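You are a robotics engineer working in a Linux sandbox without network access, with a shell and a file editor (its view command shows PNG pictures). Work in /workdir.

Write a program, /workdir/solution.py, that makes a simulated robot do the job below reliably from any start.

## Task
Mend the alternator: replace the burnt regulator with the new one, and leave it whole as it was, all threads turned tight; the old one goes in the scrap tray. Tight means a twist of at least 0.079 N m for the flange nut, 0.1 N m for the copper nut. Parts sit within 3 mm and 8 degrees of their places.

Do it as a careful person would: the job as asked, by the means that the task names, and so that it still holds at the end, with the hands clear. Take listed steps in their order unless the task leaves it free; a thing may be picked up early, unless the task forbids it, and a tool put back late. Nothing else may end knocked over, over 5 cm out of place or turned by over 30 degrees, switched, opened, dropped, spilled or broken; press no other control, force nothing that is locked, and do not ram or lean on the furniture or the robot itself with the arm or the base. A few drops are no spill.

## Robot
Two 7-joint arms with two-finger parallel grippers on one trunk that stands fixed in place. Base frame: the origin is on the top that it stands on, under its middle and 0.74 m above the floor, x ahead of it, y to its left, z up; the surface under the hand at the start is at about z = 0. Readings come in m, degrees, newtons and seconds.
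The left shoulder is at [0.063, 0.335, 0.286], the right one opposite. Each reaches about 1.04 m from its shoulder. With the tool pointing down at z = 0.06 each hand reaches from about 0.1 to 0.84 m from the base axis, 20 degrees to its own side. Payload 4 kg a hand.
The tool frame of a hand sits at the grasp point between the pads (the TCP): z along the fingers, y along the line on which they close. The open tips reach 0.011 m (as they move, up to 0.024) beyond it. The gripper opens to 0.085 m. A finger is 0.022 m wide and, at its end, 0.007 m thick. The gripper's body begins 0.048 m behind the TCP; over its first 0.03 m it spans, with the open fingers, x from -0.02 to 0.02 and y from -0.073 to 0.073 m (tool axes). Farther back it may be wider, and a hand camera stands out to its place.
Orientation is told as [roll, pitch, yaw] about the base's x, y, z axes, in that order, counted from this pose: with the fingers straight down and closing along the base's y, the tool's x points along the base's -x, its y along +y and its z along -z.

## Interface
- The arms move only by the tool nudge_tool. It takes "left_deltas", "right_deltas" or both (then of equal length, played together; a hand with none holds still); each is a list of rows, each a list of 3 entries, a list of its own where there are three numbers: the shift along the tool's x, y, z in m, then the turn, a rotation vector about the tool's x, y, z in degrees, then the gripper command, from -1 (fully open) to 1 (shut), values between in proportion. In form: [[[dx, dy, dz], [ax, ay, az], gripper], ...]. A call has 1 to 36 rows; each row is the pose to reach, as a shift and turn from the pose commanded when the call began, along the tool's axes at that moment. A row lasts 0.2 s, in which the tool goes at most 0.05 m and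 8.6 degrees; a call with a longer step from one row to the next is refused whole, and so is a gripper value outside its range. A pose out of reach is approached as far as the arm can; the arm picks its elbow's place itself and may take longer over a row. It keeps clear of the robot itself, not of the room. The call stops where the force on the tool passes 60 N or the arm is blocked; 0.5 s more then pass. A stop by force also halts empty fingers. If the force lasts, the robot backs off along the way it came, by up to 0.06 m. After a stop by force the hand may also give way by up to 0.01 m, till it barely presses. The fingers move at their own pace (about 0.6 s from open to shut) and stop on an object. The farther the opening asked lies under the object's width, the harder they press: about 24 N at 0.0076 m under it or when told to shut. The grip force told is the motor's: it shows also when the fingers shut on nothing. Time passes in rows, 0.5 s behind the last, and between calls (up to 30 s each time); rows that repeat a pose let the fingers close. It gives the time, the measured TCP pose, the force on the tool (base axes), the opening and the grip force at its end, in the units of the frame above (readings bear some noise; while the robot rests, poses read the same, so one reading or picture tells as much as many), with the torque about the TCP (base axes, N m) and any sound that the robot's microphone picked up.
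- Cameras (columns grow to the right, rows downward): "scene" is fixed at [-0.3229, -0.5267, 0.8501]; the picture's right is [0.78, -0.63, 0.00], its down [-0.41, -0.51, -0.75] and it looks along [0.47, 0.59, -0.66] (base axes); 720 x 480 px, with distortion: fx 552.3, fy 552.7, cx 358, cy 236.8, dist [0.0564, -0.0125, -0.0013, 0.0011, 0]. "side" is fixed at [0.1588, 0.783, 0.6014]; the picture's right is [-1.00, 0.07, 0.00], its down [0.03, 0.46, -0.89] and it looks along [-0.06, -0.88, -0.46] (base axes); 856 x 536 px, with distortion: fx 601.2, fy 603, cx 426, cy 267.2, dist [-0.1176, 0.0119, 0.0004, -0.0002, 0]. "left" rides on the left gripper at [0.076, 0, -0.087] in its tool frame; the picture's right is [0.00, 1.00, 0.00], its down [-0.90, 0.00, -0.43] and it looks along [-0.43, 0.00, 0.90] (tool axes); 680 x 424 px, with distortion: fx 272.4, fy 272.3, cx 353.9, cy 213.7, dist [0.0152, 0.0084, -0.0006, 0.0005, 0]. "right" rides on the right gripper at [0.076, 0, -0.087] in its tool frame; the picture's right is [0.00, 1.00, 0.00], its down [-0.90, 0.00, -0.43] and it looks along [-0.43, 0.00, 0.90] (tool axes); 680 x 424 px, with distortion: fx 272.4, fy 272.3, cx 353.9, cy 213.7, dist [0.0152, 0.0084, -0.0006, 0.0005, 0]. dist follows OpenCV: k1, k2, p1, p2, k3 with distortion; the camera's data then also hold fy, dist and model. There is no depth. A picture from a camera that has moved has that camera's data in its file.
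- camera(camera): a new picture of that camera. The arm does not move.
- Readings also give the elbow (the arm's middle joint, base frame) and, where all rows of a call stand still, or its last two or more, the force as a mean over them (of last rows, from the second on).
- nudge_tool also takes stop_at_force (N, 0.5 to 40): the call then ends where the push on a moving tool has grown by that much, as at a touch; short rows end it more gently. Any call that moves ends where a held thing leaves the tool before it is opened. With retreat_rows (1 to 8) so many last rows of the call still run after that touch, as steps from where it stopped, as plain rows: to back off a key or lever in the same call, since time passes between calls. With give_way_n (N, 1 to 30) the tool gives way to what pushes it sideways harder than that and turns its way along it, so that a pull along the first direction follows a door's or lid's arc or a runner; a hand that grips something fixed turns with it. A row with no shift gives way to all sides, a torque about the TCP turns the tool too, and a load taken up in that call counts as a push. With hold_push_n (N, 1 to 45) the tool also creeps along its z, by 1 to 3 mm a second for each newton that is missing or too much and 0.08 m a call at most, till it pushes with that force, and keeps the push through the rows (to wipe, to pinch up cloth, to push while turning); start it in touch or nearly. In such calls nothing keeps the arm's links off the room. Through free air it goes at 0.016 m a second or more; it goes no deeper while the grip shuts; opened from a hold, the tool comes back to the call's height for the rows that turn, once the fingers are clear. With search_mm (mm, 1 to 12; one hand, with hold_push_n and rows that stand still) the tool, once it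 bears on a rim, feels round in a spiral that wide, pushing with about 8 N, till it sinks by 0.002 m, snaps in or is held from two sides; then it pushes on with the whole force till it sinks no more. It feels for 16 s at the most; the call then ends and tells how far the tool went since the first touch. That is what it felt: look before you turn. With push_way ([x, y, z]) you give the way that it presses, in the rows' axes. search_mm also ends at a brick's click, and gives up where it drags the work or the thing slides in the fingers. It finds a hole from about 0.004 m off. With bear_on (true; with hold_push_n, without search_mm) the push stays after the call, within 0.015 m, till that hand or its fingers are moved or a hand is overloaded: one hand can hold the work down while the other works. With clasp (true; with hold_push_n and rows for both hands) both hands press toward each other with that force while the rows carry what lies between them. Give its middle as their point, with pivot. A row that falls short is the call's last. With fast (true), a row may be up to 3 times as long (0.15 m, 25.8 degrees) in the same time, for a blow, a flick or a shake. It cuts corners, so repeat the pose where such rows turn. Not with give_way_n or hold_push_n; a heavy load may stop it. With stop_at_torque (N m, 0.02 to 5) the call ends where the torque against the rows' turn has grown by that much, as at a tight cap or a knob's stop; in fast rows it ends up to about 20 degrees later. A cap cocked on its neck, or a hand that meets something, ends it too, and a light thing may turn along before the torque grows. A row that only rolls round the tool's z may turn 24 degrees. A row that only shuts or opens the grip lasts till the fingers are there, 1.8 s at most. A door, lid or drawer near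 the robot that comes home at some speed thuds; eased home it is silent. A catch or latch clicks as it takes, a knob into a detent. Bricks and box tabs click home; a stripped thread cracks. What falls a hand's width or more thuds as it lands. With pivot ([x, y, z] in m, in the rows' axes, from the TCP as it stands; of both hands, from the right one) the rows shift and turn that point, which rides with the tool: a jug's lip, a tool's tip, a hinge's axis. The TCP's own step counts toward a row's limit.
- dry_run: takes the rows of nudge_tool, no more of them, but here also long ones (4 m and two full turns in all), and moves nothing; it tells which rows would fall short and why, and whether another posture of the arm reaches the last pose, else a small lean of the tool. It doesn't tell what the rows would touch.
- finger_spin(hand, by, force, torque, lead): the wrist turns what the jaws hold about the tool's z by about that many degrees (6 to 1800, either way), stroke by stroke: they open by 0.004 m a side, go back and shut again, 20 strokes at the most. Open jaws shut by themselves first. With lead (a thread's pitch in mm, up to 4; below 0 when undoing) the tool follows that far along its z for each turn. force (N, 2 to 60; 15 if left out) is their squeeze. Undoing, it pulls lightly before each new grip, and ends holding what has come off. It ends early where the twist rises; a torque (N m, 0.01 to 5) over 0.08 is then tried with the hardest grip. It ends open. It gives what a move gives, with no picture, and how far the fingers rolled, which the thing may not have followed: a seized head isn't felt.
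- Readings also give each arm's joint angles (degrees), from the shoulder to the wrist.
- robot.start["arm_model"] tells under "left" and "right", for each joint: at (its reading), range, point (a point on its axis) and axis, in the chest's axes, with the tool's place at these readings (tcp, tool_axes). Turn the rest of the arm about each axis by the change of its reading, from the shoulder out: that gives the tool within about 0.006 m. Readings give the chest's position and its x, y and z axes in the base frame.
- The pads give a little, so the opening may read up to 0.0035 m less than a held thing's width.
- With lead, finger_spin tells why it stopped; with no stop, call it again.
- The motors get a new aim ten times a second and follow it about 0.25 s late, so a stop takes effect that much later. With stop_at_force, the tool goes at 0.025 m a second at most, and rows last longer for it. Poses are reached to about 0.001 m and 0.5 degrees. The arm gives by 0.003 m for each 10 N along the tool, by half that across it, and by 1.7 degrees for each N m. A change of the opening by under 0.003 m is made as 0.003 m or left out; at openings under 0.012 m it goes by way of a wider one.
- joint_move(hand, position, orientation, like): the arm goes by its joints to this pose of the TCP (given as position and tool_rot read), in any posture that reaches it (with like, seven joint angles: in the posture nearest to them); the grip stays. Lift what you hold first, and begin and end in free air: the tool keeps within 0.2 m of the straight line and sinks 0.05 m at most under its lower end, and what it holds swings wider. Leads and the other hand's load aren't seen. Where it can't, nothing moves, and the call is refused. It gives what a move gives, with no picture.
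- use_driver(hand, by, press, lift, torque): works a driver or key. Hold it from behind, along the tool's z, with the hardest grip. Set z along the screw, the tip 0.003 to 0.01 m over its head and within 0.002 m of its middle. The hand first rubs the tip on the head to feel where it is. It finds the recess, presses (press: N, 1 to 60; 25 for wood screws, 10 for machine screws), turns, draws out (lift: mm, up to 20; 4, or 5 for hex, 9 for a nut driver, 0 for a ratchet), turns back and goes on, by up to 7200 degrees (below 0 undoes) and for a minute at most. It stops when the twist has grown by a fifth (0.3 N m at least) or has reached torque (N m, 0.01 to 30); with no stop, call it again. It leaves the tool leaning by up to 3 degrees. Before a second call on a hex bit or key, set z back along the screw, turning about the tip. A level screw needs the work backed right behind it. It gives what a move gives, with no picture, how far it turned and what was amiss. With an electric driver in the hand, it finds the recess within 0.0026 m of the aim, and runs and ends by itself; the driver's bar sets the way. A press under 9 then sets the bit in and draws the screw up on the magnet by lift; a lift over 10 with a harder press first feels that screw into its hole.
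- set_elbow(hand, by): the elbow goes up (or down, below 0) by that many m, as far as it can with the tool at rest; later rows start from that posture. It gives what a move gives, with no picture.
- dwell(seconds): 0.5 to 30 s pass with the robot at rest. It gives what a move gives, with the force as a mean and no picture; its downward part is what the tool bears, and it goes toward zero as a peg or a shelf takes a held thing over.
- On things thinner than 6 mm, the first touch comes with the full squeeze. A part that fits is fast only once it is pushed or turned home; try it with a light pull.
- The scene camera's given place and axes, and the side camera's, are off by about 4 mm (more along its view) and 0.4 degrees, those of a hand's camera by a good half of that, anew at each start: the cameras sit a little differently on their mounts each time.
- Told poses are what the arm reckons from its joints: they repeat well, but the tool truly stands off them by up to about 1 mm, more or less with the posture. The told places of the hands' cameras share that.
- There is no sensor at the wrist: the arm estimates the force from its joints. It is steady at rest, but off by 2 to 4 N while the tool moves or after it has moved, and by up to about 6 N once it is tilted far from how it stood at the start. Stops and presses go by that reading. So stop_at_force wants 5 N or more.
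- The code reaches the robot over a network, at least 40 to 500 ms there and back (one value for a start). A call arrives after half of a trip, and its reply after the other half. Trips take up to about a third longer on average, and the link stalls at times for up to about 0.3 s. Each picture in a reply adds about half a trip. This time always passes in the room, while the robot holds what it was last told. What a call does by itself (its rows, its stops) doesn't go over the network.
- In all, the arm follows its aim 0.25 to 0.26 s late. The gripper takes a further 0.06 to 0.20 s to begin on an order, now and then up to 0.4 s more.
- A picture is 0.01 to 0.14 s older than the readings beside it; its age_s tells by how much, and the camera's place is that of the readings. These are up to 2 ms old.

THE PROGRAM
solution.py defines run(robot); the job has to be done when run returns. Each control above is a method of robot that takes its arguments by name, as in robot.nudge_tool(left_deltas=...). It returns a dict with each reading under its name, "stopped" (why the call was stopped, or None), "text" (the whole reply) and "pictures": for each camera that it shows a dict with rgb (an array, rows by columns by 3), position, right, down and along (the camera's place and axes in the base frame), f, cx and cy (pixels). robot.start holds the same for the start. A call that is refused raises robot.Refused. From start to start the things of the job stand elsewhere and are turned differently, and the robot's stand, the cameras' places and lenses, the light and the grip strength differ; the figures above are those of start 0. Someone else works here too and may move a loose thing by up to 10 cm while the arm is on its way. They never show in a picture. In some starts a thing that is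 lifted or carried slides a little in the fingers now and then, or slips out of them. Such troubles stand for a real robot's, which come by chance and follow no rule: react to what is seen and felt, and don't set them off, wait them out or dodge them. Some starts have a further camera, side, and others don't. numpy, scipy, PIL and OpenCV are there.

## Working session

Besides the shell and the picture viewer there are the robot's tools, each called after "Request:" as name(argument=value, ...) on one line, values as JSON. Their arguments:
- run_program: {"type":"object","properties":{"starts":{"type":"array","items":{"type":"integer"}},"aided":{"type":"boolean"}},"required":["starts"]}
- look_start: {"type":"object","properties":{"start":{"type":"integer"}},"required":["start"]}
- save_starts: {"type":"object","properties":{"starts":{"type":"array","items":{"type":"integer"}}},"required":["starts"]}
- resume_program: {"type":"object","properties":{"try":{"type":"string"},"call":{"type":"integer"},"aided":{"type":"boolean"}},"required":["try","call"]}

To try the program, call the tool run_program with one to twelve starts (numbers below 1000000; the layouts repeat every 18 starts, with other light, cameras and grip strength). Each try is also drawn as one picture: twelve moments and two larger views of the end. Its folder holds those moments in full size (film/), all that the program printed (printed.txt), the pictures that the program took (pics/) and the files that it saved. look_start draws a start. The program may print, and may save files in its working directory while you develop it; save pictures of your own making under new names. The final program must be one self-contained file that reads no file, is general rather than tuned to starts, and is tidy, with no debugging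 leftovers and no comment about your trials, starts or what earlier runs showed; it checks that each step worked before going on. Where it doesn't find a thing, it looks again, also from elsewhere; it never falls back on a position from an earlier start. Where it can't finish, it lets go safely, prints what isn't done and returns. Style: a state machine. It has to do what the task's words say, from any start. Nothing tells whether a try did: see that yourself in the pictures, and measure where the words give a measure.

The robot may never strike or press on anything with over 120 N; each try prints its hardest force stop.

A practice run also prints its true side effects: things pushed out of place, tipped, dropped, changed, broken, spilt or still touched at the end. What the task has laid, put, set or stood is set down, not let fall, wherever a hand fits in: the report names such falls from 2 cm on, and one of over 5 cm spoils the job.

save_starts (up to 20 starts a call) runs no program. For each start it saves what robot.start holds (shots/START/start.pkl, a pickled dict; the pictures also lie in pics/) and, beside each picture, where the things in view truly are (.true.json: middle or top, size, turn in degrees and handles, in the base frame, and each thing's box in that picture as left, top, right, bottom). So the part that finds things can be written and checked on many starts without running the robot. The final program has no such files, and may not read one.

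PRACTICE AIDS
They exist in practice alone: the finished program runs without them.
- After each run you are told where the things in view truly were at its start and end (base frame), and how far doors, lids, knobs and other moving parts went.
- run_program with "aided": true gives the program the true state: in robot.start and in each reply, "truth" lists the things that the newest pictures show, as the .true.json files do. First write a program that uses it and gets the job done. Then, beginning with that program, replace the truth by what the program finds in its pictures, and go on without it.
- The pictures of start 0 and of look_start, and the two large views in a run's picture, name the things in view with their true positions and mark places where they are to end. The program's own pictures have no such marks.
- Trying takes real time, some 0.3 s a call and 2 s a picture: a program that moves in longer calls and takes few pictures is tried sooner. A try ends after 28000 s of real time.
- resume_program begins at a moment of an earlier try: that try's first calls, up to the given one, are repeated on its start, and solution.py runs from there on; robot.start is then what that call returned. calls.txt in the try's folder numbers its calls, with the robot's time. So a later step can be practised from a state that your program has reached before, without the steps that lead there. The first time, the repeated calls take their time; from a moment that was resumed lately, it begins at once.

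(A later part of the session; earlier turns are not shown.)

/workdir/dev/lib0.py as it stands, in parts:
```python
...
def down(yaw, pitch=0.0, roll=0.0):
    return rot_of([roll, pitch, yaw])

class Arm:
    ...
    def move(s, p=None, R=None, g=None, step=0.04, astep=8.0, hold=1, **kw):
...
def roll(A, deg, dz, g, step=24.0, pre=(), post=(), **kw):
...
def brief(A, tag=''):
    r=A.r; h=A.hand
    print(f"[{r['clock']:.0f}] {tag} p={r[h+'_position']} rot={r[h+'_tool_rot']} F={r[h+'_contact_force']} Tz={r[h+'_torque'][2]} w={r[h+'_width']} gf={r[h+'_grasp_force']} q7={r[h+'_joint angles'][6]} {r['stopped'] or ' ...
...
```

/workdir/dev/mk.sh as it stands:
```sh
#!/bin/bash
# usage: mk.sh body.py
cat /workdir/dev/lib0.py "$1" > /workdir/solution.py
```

View /workdir/tmp/a.png

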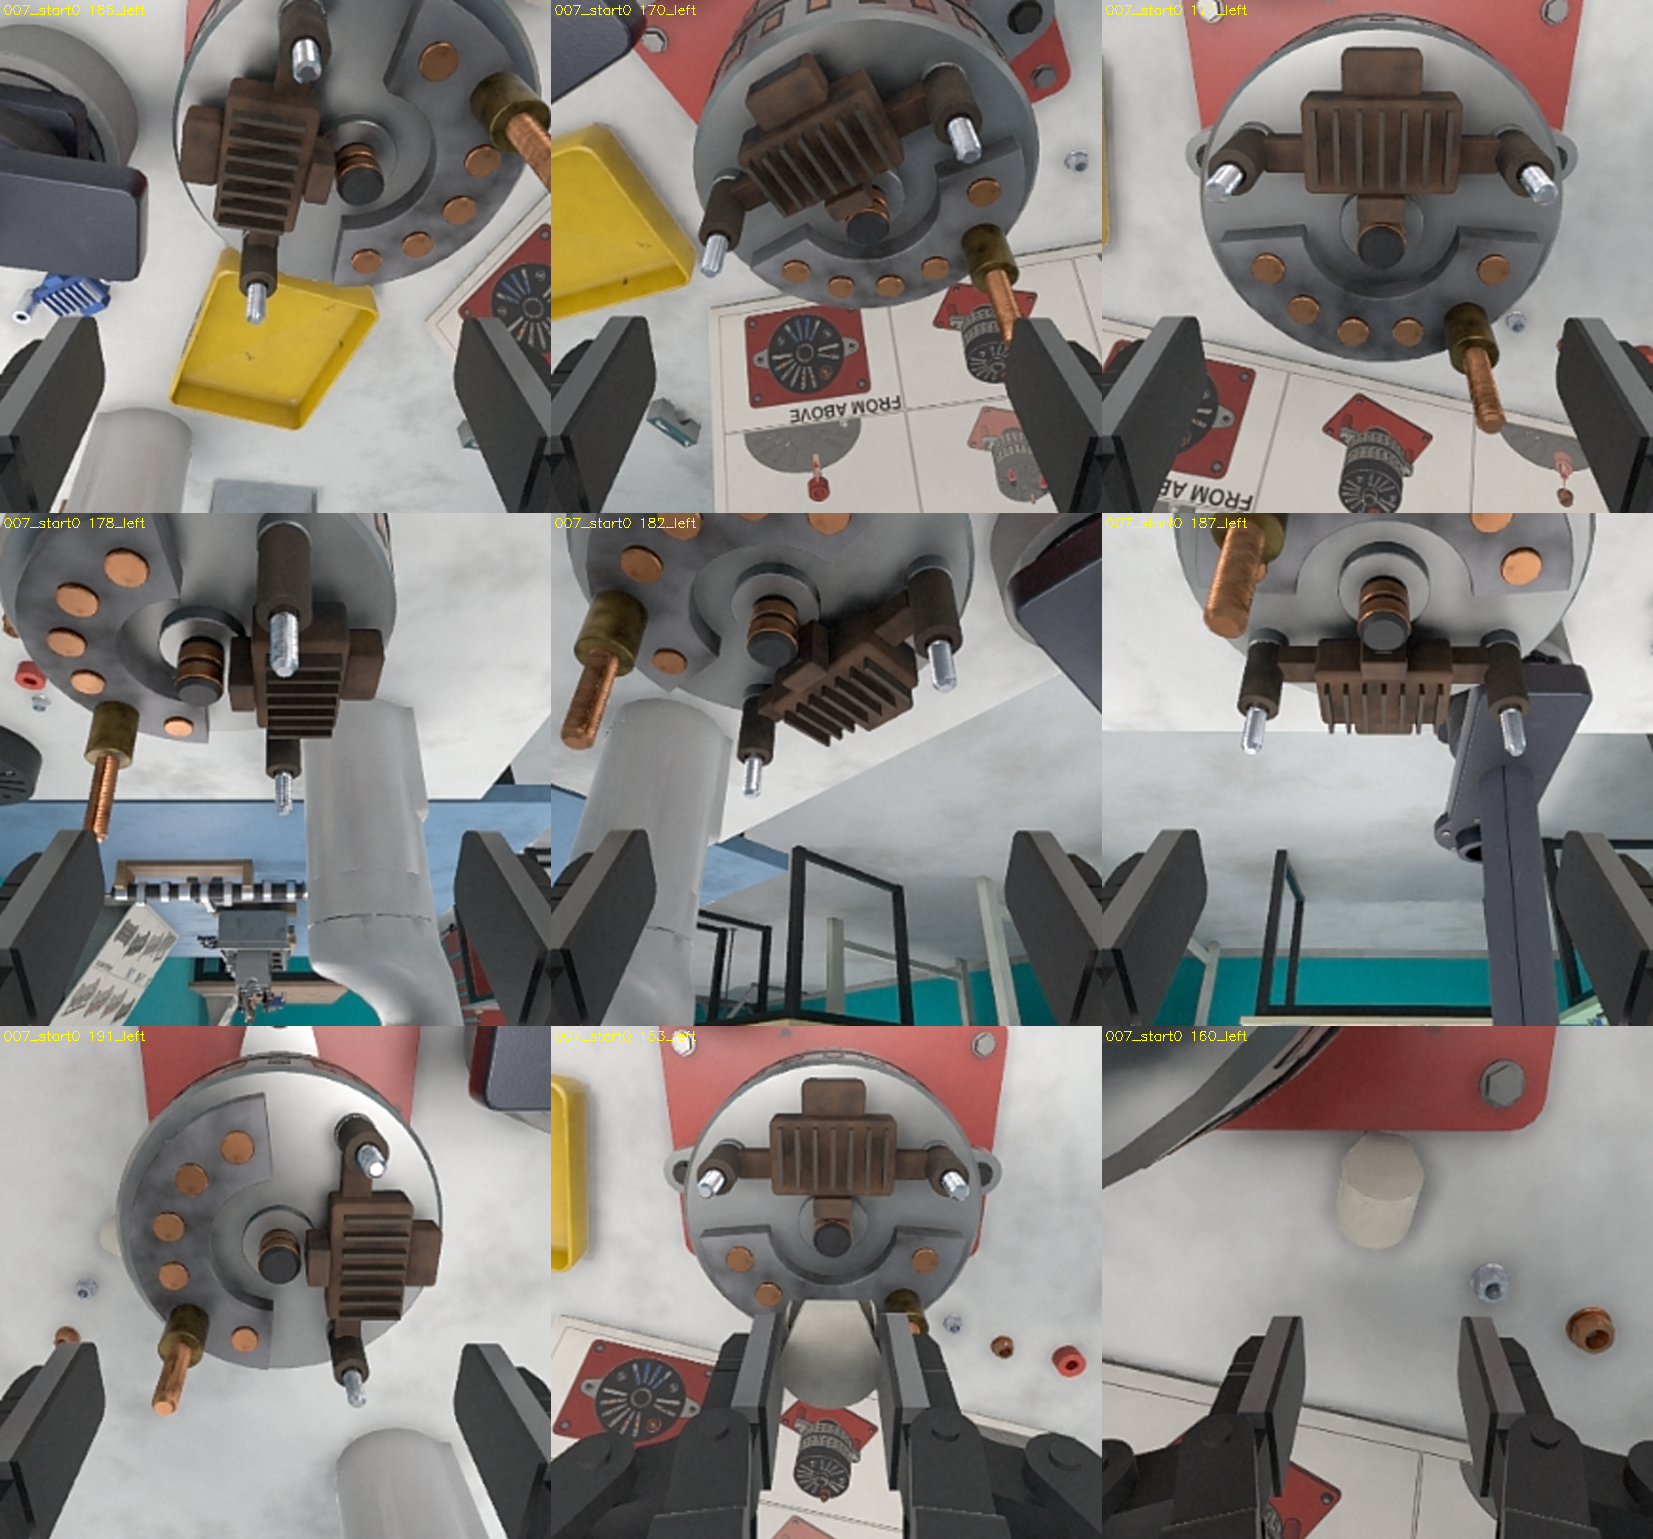

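```bash
cd /workdir; cat > dev/vis0.py <<'EOF'
import json,glob,math,numpy as np,cv2
from scipy.spatial.transform import Rotation as Rot
from scipy.optimize import least_squares
def load(f):
    d=json.load(open(f[:-4]+'.json')); d['rgb']=cv2.imread(f)[:,:,::-1].copy(); d['file']=f
    return d
def camRT(d,corr=None):
    R=np.array([d['right'],d['down'],d['along']],float).T
    u,_,v=np.linalg.svd(R); R=u@v; p=np.array(d['position'],float)
    if corr is not None:
        p=p+R@corr[:3]; R=R@Rot.from_rotvec(corr[3:6]).as_matrix()
    return R,p
def proj(d,P,corr=None):
    R,p=camRT(d,corr); q=(np.atleast_2d(P)-p)@R
    x,y=q[:,0]/q[:,2],q[:,1]/q[:,2]; k1,k2,p1,p2,k3=d['dist']; r2=x*x+y*y
    s=1+r2*(k1+r2*(k2+r2*k3))
    return np.stack([d['f']*(x*s+2*p1*x*y+p2*(r2+2*x*x))+d['cx'],d['fy']*(y*s+p1*(r2+2*y*y)+2*p2*x*y)+d['cy']],1)
def rays(d,uv,corr=None):
    K=np.array([[d['f'],0,d['cx']],[0,d['fy'],d['cy']],[0,0,1]])
    n=cv2.undistortPoints(np.asarray(uv,float).reshape(-1,1,2),K,np.array(d['dist'],float)).reshape(-1,2)
    R,p=camRT(d,corr); return p,np.c_[n,np.ones(len(n))]@R.T
def onz(d,uv,z,corr=None):
    p,v=rays(d,uv,corr); return p+v*((z-p[2])/v[:,2])[:,None]
def tri(obs,corr=None):
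    A=np.zeros((3,3));b=np.zeros(3)
    for d,uv in obs:
        p,v=rays(d,[uv],corr); v=v[0]/np.linalg.norm(v[0]); M=np.eye(3)-np.outer(v,v); A+=M;b+=M@p
    return np.linalg.solve(A,b)
def ortho(d,c,half,z,res,corr=None):
    n=int(round(2*half/res)); g=(np.arange(n)-(n-1)/2)*res
    X,Y=np.meshgrid(c[0]-g,c[1]-g,indexing='ij')
    uv=proj(d,np.c_[X.ravel(),Y.ravel(),np.full(X.size,z)],corr).astype(np.float32).reshape(n,n,2)
    return cv2.remap(d['rgb'],uv[...,0],uv[...,1],cv2.INTER_CUBIC)
EOF
cat > dev/ba1.py <<'EOF'
exec(open('/workdir/dev/vis0.py').read())
np.set_printoptions(precision=2,suppress=True,linewidth=150)
fs=[f'runs/006_start0/pics/{k}_left.png' for k in (131,134,136,138)]+[f'runs/007_start0/pics/{k}_left.png' for k in (153,166,170,174,178,182,187,191)]
V=[load(f) for f in fs]
def blobs(d):
    im=d['rgb'].astype(float); s=(im[...,0]-im[...,2])/(im.sum(2)/3+10)
    m=((s>0.4)&(im[...,1]>0.45*im[...,0])&(im[...,1]<0.8*im[...,0])&(im[...,0]>85)).astype(np.uint8)
    n,l,st,c=cv2.connectedComponentsWithStats(m); out=[]
    for i in range(1,n):
        if 60<st[i,4]<600:
            cn=max(cv2.findContours((l==i).astype(np.uint8),0,1)[0],key=len)
            e=cv2.fitEllipse(cn)
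            if abs(st[i,4]/(np.pi*(e[1][0]+1)*(e[1][1]+1)/4)-1)<0.1 and e[1][0]/e[1][1]>0.55: out.append(c[i])
    return np.array(out)
B=[blobs(d) for d in V]
print((onz(V[2],B[2],0.138)-[.15,.07,0])*1e3); print((onz(V[1],B[1],0.138)-[.15,.07,0])*1e3)
ang=np.radians([-70,-42,-14,14,70]); P=np.c_[.15+.043*np.cos(ang),.07+.043*np.sin(ang),np.full(5,.138)]
x=np.r_[np.zeros(6),P.ravel()]
for it,tol in enumerate((14,6,2.5)):
    obs=[]
    for i,d in enumerate(V):
        uv=proj(d,x[6:].reshape(-1,3),x[:6])
        for j in range(5):
            e=np.linalg.norm(B[i]-uv[j],axis=1)
            if e.min()<tol: obs.append((i,j,B[i][e.argmin()]))
    def res(x): return np.r_[np.concatenate([proj(V[i],x[6:].reshape(-1,3)[j],x[:6])[0]-u for i,j,u in obs]),x[:3]/0.003*.5,x[3:6]/0.005*.5]
    r=least_squares(res,x,loss='soft_l1',x_scale=0.001); x=r.x
print(len(obs),'corr mm',x[:3]*1e3,'deg',np.degrees(x[3:6]))
P=(x[6:].reshape(-1,3)-[.15,.07,0])*1e3; print(P,np.hypot(P[:,0],P[:,1]),np.degrees(np.arctan2(P[:,1],P[:,0])))
e=r.fun[:-6].reshape(-1,2)
for i in range(len(V)):
    k=[n for n,o in enumerate(obs) if o[0]==i]; print(fs[i][-12:],len(k),e[k].mean(0),e[k].std(0))
np.save('tmp/corr0.npy',x[:6])
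EOF
python3 dev/ba1.py
```

```text
[[ 13.47 -35.83 138.  ]
 [ 38.85  -7.97 138.  ]
 [ 39.24  11.64 138.  ]
 [ 13.93  39.77 138.  ]]
[[ 13.94 -38.75 138.  ]
 [ 13.92  36.22 138.  ]
 [ 29.99 -28.17 138.  ]
 [158.13  46.72 138.  ]]
40 corr mm [ 0.47 -0.67 -2.04] deg [-0.13  0.18 -0.04]
[[ 12.51 -37.25 140.92]
 [ 28.44 -26.57 140.88]
 [ 37.62  -9.52 140.79]
 [ 37.72   9.76 140.96]
 [ 12.59  37.46 140.86]] [39.29 38.92 38.8  38.96 39.52] [-71.44 -43.05 -14.2   14.51  71.42]
131_left.png 5 [-0.02 -0.14] [0.26 0.26]
134_left.png 3 [0.36 0.35] [0.12 0.09]
136_left.png 4 [-0.02 -0.25] [0.16 0.2 ]
138_left.png 2 [-0.07 -0.19] [0.04 0.03]
153_left.png 3 [-0.02  0.27] [0.3 0.2]
166_left.png 3 [-0.03 -0.11] [0.03 0.09]
170_left.png 4 [-0.35  0.12] [0.2  0.13]
174_left.png 0 [nan nan] [nan nan]
178_left.png 3 [ 0.15 -0.17] [0.12 0.15]
182_left.png 4 [-0.12  0.1 ] [0.13 0.08]
187_left.png 4 [ 0.05 -0.03] [0.05 0.03]
191_left.png 5 [0.12 0.08] [0.29 0.27]/workdir/dev/ba1.py:32: RuntimeWarning: Mean of empty slice.
  k=[n for n,o in enumerate(obs) if o[0]==i]; print(fs[i][-12:],len(k),e[k].mean(0),e[k].std(0))
numpy/_core/_methods.py:136: RuntimeWarning: invalid value encountered in divide
  ret = um.true_divide(
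numpy/_core/_methods.py:222: RuntimeWarning: Degrees of freedom <= 0 for slice
  ret = _var(a, axis=axis, dtype=dtype, out=out, ddof=ddof,
numpy/_core/_methods.py:180: RuntimeWarning: invalid value encountered in divide
  arrmean = um.true_divide(arrmean, div, out=arrmean,
numpy/_core/_methods.py:211: RuntimeWarning: invalid value encountered in divide
  ret = um.true_divide(
```

```bash
cd /workdir; cat > dev/edge0.py <<'EOF'
exec(open('/workdir/dev/vis0.py').read())
from scipy.ndimage import map_coordinates
np.set_printoptions(precision=2,suppress=True,linewidth=150)
# solids (mm): ('c',x,y,r,z0,z1) or ('p',[(x,y)..] ccw,z0,z1)
def box(x0,x1,y0,y1,z0,z1): return ('p',[(x0,y0),(x1,y0),(x1,y1),(x0,y1)],z0,z1)
def cyl(x,y,r,z0,z1): return ('c',x,y,r,z0,z1)
def hidden(solids,P,eye,eps=0.25):
    D=eye-P; hid=np.zeros(len(P),bool)
    for s in solids:
        lo=np.zeros(len(P)); hi=np.ones(len(P))
        def clip(a,b):  # a+b t<0
            nonlocal lo,hi
            with np.errstate(divide='ignore',invalid='ignore'): t=-a/b
            hi=np.where(b>0,np.minimum(hi,t),hi); lo=np.where(b<0,np.maximum(lo,t),lo); hi=np.where((b==0)&(a>=0),-1,hi)
        clip(P[:,2]-s[-1]+eps,D[:,2]); clip(s[-2]-eps-P[:,2],-D[:,2])
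        if s[0]=='c':
            q=P[:,:2]-s[1:3]; a=(D[:,:2]**2).sum(1)+1e-9; b=(q*D[:,:2]).sum(1); c=(q*q).sum(1)-(s[3]-eps)**2
            dd=b*b-a*c; sq=np.sqrt(np.maximum(dd,0)); lo=np.maximum(lo,(-b-sq)/a); hi=np.where(dd>0,np.minimum(hi,(-b+sq)/a),-1)
        else:
            v=np.array(s[1],float)
            for a,b in zip(v,np.roll(v,-1,0)):
                n=np.array([b[1]-a[1],a[0]-b[0]]); n/=np.linalg.norm(n); clip((P[:,:2]-a)@n+eps,D[:,:2]@n)
        hid|=hi>lo
    return hid
def samples(solids,eye,counts=None,step=1.5):
    P=[];T=[];C=[];it=iter(counts) if counts else None
    def cnt(L):
        n=next(it) if it else max(1,int(L/step)); C.append(n); return (np.arange(n)+.5)/n
    def seg(a,b):
        a=np.array(a,float);b=np.array(b,float); t=cnt(np.linalg.norm(b-a)); P.append(a+t[:,None]*(b-a)); T.append(np.tile((b-a)/np.linalg.norm(b-a),(len(t),1)))
    for s in solids:
        if s[0]=='c':
            _,x,y,r,z0,z1=s
            for z in (z0,z1):
                t=cnt(2*np.pi*r)*2*np.pi; P.append(np.c_[x+r*np.cos(t),y+r*np.sin(t),0*t+z]); T.append(np.c_[-np.sin(t),np.cos(t),0*t])
            d=math.hypot(eye[0]-x,eye[1]-y); a=math.atan2(eye[1]-y,eye[0]-x); h=math.acos(min(1,r/d))
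            for b in (a+h,a-h): seg((x+r*math.cos(b),y+r*math.sin(b),z0),(x+r*math.cos(b),y+r*math.sin(b),z1))
        else:
            _,v,z0,z1=s
            for a,b in zip(v,v[1:]+v[:1]):
                seg((*a,z0),(*b,z0)); seg((*a,z1),(*b,z1)); seg((*a,z0),(*a,z1))
    return np.vstack(P),np.vstack(T),C
def pose(x,y,yaw,z=0): return Rot.from_euler('z',yaw,degrees=True).as_matrix(),np.array([x,y,z],float)
def fingermask(d):
    m=np.zeros(d['rgb'].shape[:2],np.uint8); cv2.fillPoly(m,[np.array(p) for p in ([(228,252),(266,252),(270,300),(245,424),(0,424),(0,380),(90,335),(170,330)],[(442,252),(480,252),(535,330),(610,335),(680,380),(680,424),(470,424),(440,300)])],1); m[390:]=1; return m
def find(d,uv,nrm,rng):
    im=d.setdefault('f32',cv2.GaussianBlur(np.sqrt(d['rgb'].astype(np.float32))*16,(0,0),0.6))
    s=np.arange(-rng-1,rng+1.01,0.25); tg=np.c_[-nrm[:,1],nrm[:,0]]
    pr=0
    for o in (-1,0,1):
        q=(uv[:,None]+s[None,:,None]*nrm[:,None]+o*tg[:,None]).astype(np.float32); pr=pr+cv2.remap(im,q[...,0],q[...,1],cv2.INTER_CUBIC)/3
    g=np.linalg.norm(pr[:,4:]-pr[:,:-4],axis=2); s=s[2:-2]
    k=(g*np.exp(-0.5*(s/rng)**2))[:,1:-1].argmax(1)+1; i=np.arange(len(k))
    for _ in range(4): k=np.clip(k+(g[i,np.minimum(k+1,len(s)-1)]>g[i,k]).astype(int)-(g[i,k-1]>g[i,k]),1,len(s)-2)
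    a,b,c=g[i,k-1],g[i,k],g[i,k+1]; ok=(b>=a)&(b>=c)&(b>5)
    return s[k]+0.25*np.clip(0.5*(a-c)/(a-2*b+c-1e-6),-1,1),np.where(ok,np.minimum(b,30)/30,0)
def fit(V,model,par,free,corr,rngs=(5,3,2,1.5),occl=lambda p:[]):
    par=dict(par)
    for rng in rngs:
        ob=[]
        for d in V:
            S,(R,t)=model(par); eye=((camRT(d,corr)[1]*1e3)-t)@R
            P,T,C=samples(S,eye); uv=proj(d,(P@R.T+t)/1e3,corr); u2=proj(d,((P+T*.5)@R.T+t)/1e3,corr)-uv
            L=np.linalg.norm(u2,axis=1); nrm=np.c_[u2[:,1],-u2[:,0]]/(L[:,None]+1e-9); h,w=d['rgb'].shape[:2]
            ok=~hidden(S+occl(par),P,eye)&(uv[:,0]>6)&(uv[:,0]<w-7)&(uv[:,1]>6)&(uv[:,1]<h-7)&(L>.1)
            ok[ok]=fingermask(d)[uv[ok,1].astype(int),uv[ok,0].astype(int)]==0
            if ok.sum()<3: continue
            o,wt=find(d,uv[ok],nrm[ok],rng); ob.append((d,C,ok,uv[ok]+o[:,None]*nrm[ok],nrm[ok],wt))
        x0=np.array([par[k] for k in free],float)
        def res(x):
            p=dict(par,**dict(zip(free,x))); S,(R,t)=model(p); out=[(x-x0)*0.3]
            for d,C,ok,tg,n,wt in ob:
                eye=((camRT(d,corr)[1]*1e3)-t)@R; P=samples(S,eye,C)[0][ok]
                out.append(((proj(d,(P@R.T+t)/1e3,corr)-tg)*n).sum(1)*wt)
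            return np.concatenate(out)
        if free:
            r=least_squares(res,x0,loss='cauchy',f_scale=max(.3,rng/5),max_nfev=6); par.update(zip(free,map(float,r.x)))
    return par
def draw(V,model,par,corr,out,half=70,sc=4,cols=3,centre=None):
    ims=[]
    for d in V:
        S,(R,t)=model(par); eye=((camRT(d,corr)[1]*1e3)-t)@R; P,T,C=samples(S,eye,step=1.0)
        P=P[~hidden(S,P,eye)]; uv=proj(d,(P@R.T+t)/1e3,corr); c=np.round((uv.min(0)+uv.max(0))/2)
        M=np.array([[sc,0,sc*(half-c[0])],[0,sc,sc*(half-c[1])]],float)
        im=cv2.warpAffine((255*(d['rgb'][...,::-1]/255.)**.7).astype(np.uint8),M,(2*half*sc,2*half*sc),flags=cv2.INTER_CUBIC)
        for u in uv@M[:,:2].T+M[:,2]: cv2.circle(im,(int(round(u[0])),int(round(u[1]))),1,(0,255,0),-1)
        ims.append(im)
    while len(ims)%cols: ims.append(ims[0]*0)
    cv2.imwrite(out,np.vstack([np.hstack(ims[i:i+cols]) for i in range(0,len(ims),cols)]))
def show(p): print({k:round(v,2) for k,v in p.items()})
EOF
cat > dev/m1.py <<'EOF'
exec(open('/workdir/dev/edge0.py').read())
corr=np.load('tmp/corr0.npy')
V=[load(f'runs/007_start0/pics/{k}_left.png') for k in (166,170,174,178,182,187,191)]
def model(p):
    g=type('P',(),p)
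    S=[box(g.bx0,g.bx1,-g.by,g.by,134,g.bz),box(g.cx0,g.bx0+1,-g.cy,g.cy,g.cz0,g.cz),box(g.bx1-1,g.hx,-g.hy,g.hy,g.hz0,g.hz),
       box(g.sx-g.aw,g.sx+g.aw,-g.sy,g.sy,134,g.az),cyl(0,0,g.shr,134,g.shz),cyl(0,0,g.hubr,g.topz,134),
       cyl(g.px,g.py,g.colr,139,g.colz),cyl(g.px,g.py,g.pr,g.colz,g.pz)]
    for s in (-1,1): S+=[cyl(g.sx,s*g.sy,g.tr,134,g.tz),cyl(g.sx,s*g.sy,g.sr,g.tz,g.sz)]
    for k in range(-3,4): S.append(box(g.fx0,g.fx1,k*g.fp-g.fw,k*g.fp+g.fw,g.bz,g.fz))
    for a in (-71.5,-42.9,-14.3,14.3,71.5): S.append(cyl(39*math.cos(math.radians(a)),39*math.sin(math.radians(a)),g.dr,139.5,g.dz))
    return S,pose(g.x,g.y,g.yaw)
par=dict(x=150,y=70.1,yaw=0,bx0=-44,bx1=-18,by=20,bz=148,cx0=-56,cy=10,cz0=135,cz=145,hx=-9,hy=6,hz0=136,hz=149,sx=-26,sy=40,aw=4.5,az=140,shr=6.5,shz=152,hubr=13,topz=130,px=35,py=30,colr=7,colz=158,pr=4,pz=187,tr=6.5,tz=158,sr=3,sz=173,fx0=-42,fx1=-20,fp=5.5,fw=.7,fz=153,dr=5,dz=141)
par=fit(V,model,par,list(par),corr,rngs=(4,3,2,1.5)); show(par)
draw(V[:6],model,par,corr,'tmp/a.png',half=90,sc=3)
EOF
time python3 dev/m1.py
```

```text
{'x': 149.64, 'y': 70.17, 'yaw': -0.08, 'bx0': -44.05, 'bx1': -17.59, 'by': 21.63, 'bz': 150.26, 'cx0': -55.83, 'cy': 10.54, 'cz0': 135.86, 'cz': 146.92, 'hx': -9.85, 'hy': 7.08, 'hz0': 135.82, 'hz': 152.39, 'sx': -26.39, 'sy': 39.75, 'aw': 5.16, 'az': 142.92, 'shr': 7.03, 'shz': 151.4, 'hubr': 13.26, 'topz': 128.91, 'px': 34.23, 'py': 29.77, 'colr': 7.78, 'colz': 158.43, 'pr': 3.87, 'pz': 186.19, 'tr': 6.39, 'tz': 158.45, 'sr': 2.99, 'sz': 173.05, 'fx0': -42.33, 'fx1': -17.59, 'fp': 5.8, 'fw': 0.02, 'fz': 155.64, 'dr': 5.11, 'dz': 141.0}
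real	0m22.436s
user	0m24.367s
sys	0m0.127s
```

View /workdir/tmp/a.png

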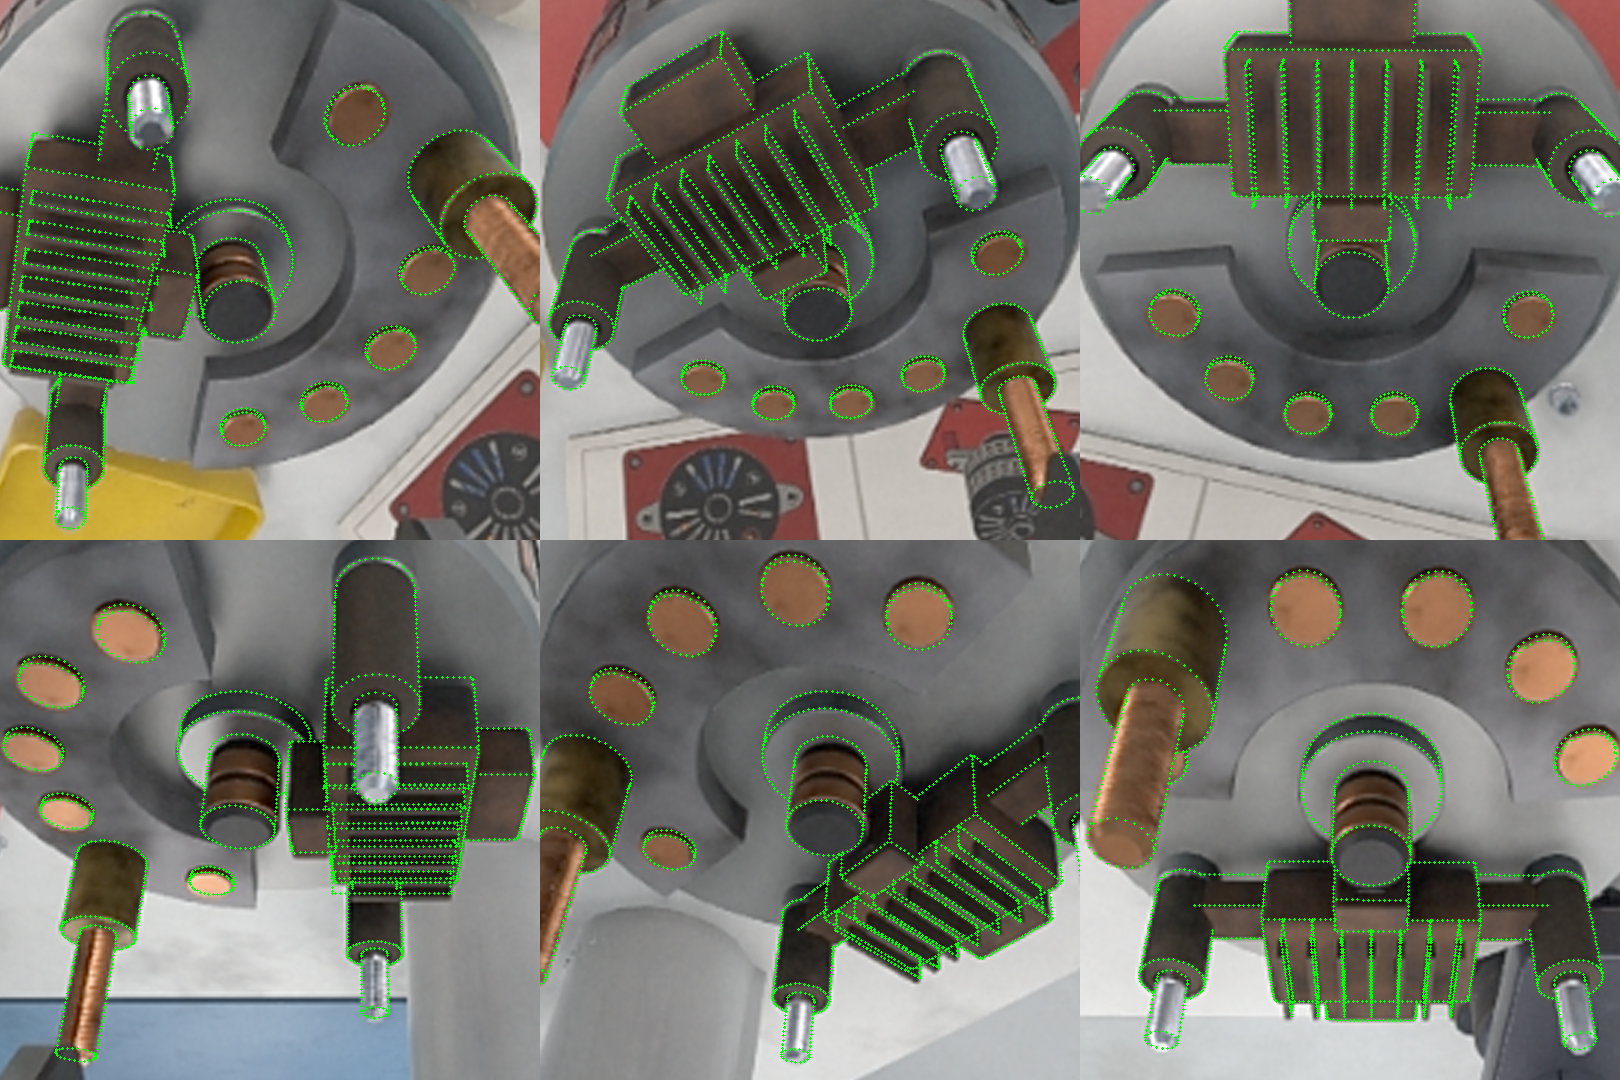

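```bash
cd /workdir; cat > dev/e6.py <<'EOF'

def run(robot):
    t0=time.time()
    s = robot.start
    L = Arm(robot,'left',s); Rr = Arm(robot,'right',s)
    T={t['name']:t for t in s['truth']}
    L.move([0.3,0.25,0.42])
    Rr.move([0.21,-0.20,0.38],down(0,15)); robot.camera(camera='right'); brief(Rr,'survey')
    Rr.move([0.30,-0.52,0.42],down(0))
    L.move([0.21,0.18,0.38],down(0,15)); robot.camera(camera='left'); brief(L,'survey')
    L.move([0.34,0.0,0.38],down(0,5)); robot.camera(camera='left'); brief(L,'survey')
    c=np.array(T['alternator cover']['centre']); 
    for yaw in (0,90,180):
        R=down(yaw); p=np.array([c[0],c[1],0.215])+R@[-0.012,0,0]
        L.move([L.p[0],L.p[1],max(L.p[2],0.22)]); L.move(p,R); robot.camera(camera='left'); brief(L,'alt')
    L.move([0.25,0.1,0.3],down(90))
    reg=T.get('new regulator')
    if reg:
        a=math.radians(reg['yaw']-90); p=np.array(reg['centre'])+0.012*np.array([math.cos(a),math.sin(a),0]); p[2]=0.024
        for A in (L,Rr):
            for yaw in (reg['yaw']+90,reg['yaw']-90):
                R=down(yaw); rv=Rot.from_matrix(A.R.T@R).as_rotvec(degrees=True)
                rows=[[list(map(float,A.R.T@(q-A.p))),list(map(float,rv)),0.0] for q in (np.array([p[0],p[1],0.25]),p)]
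                r=robot.dry_run(**{A.hand+'_deltas':rows}); print(A.hand,p.round(3),yaw,{k:v for k,v in r.items() if k not in('truth','pictures')})
    print('real',time.time()-t0, time.time())
EOF
dev/mk.sh dev/e6.py
```

```text
(no output)
```

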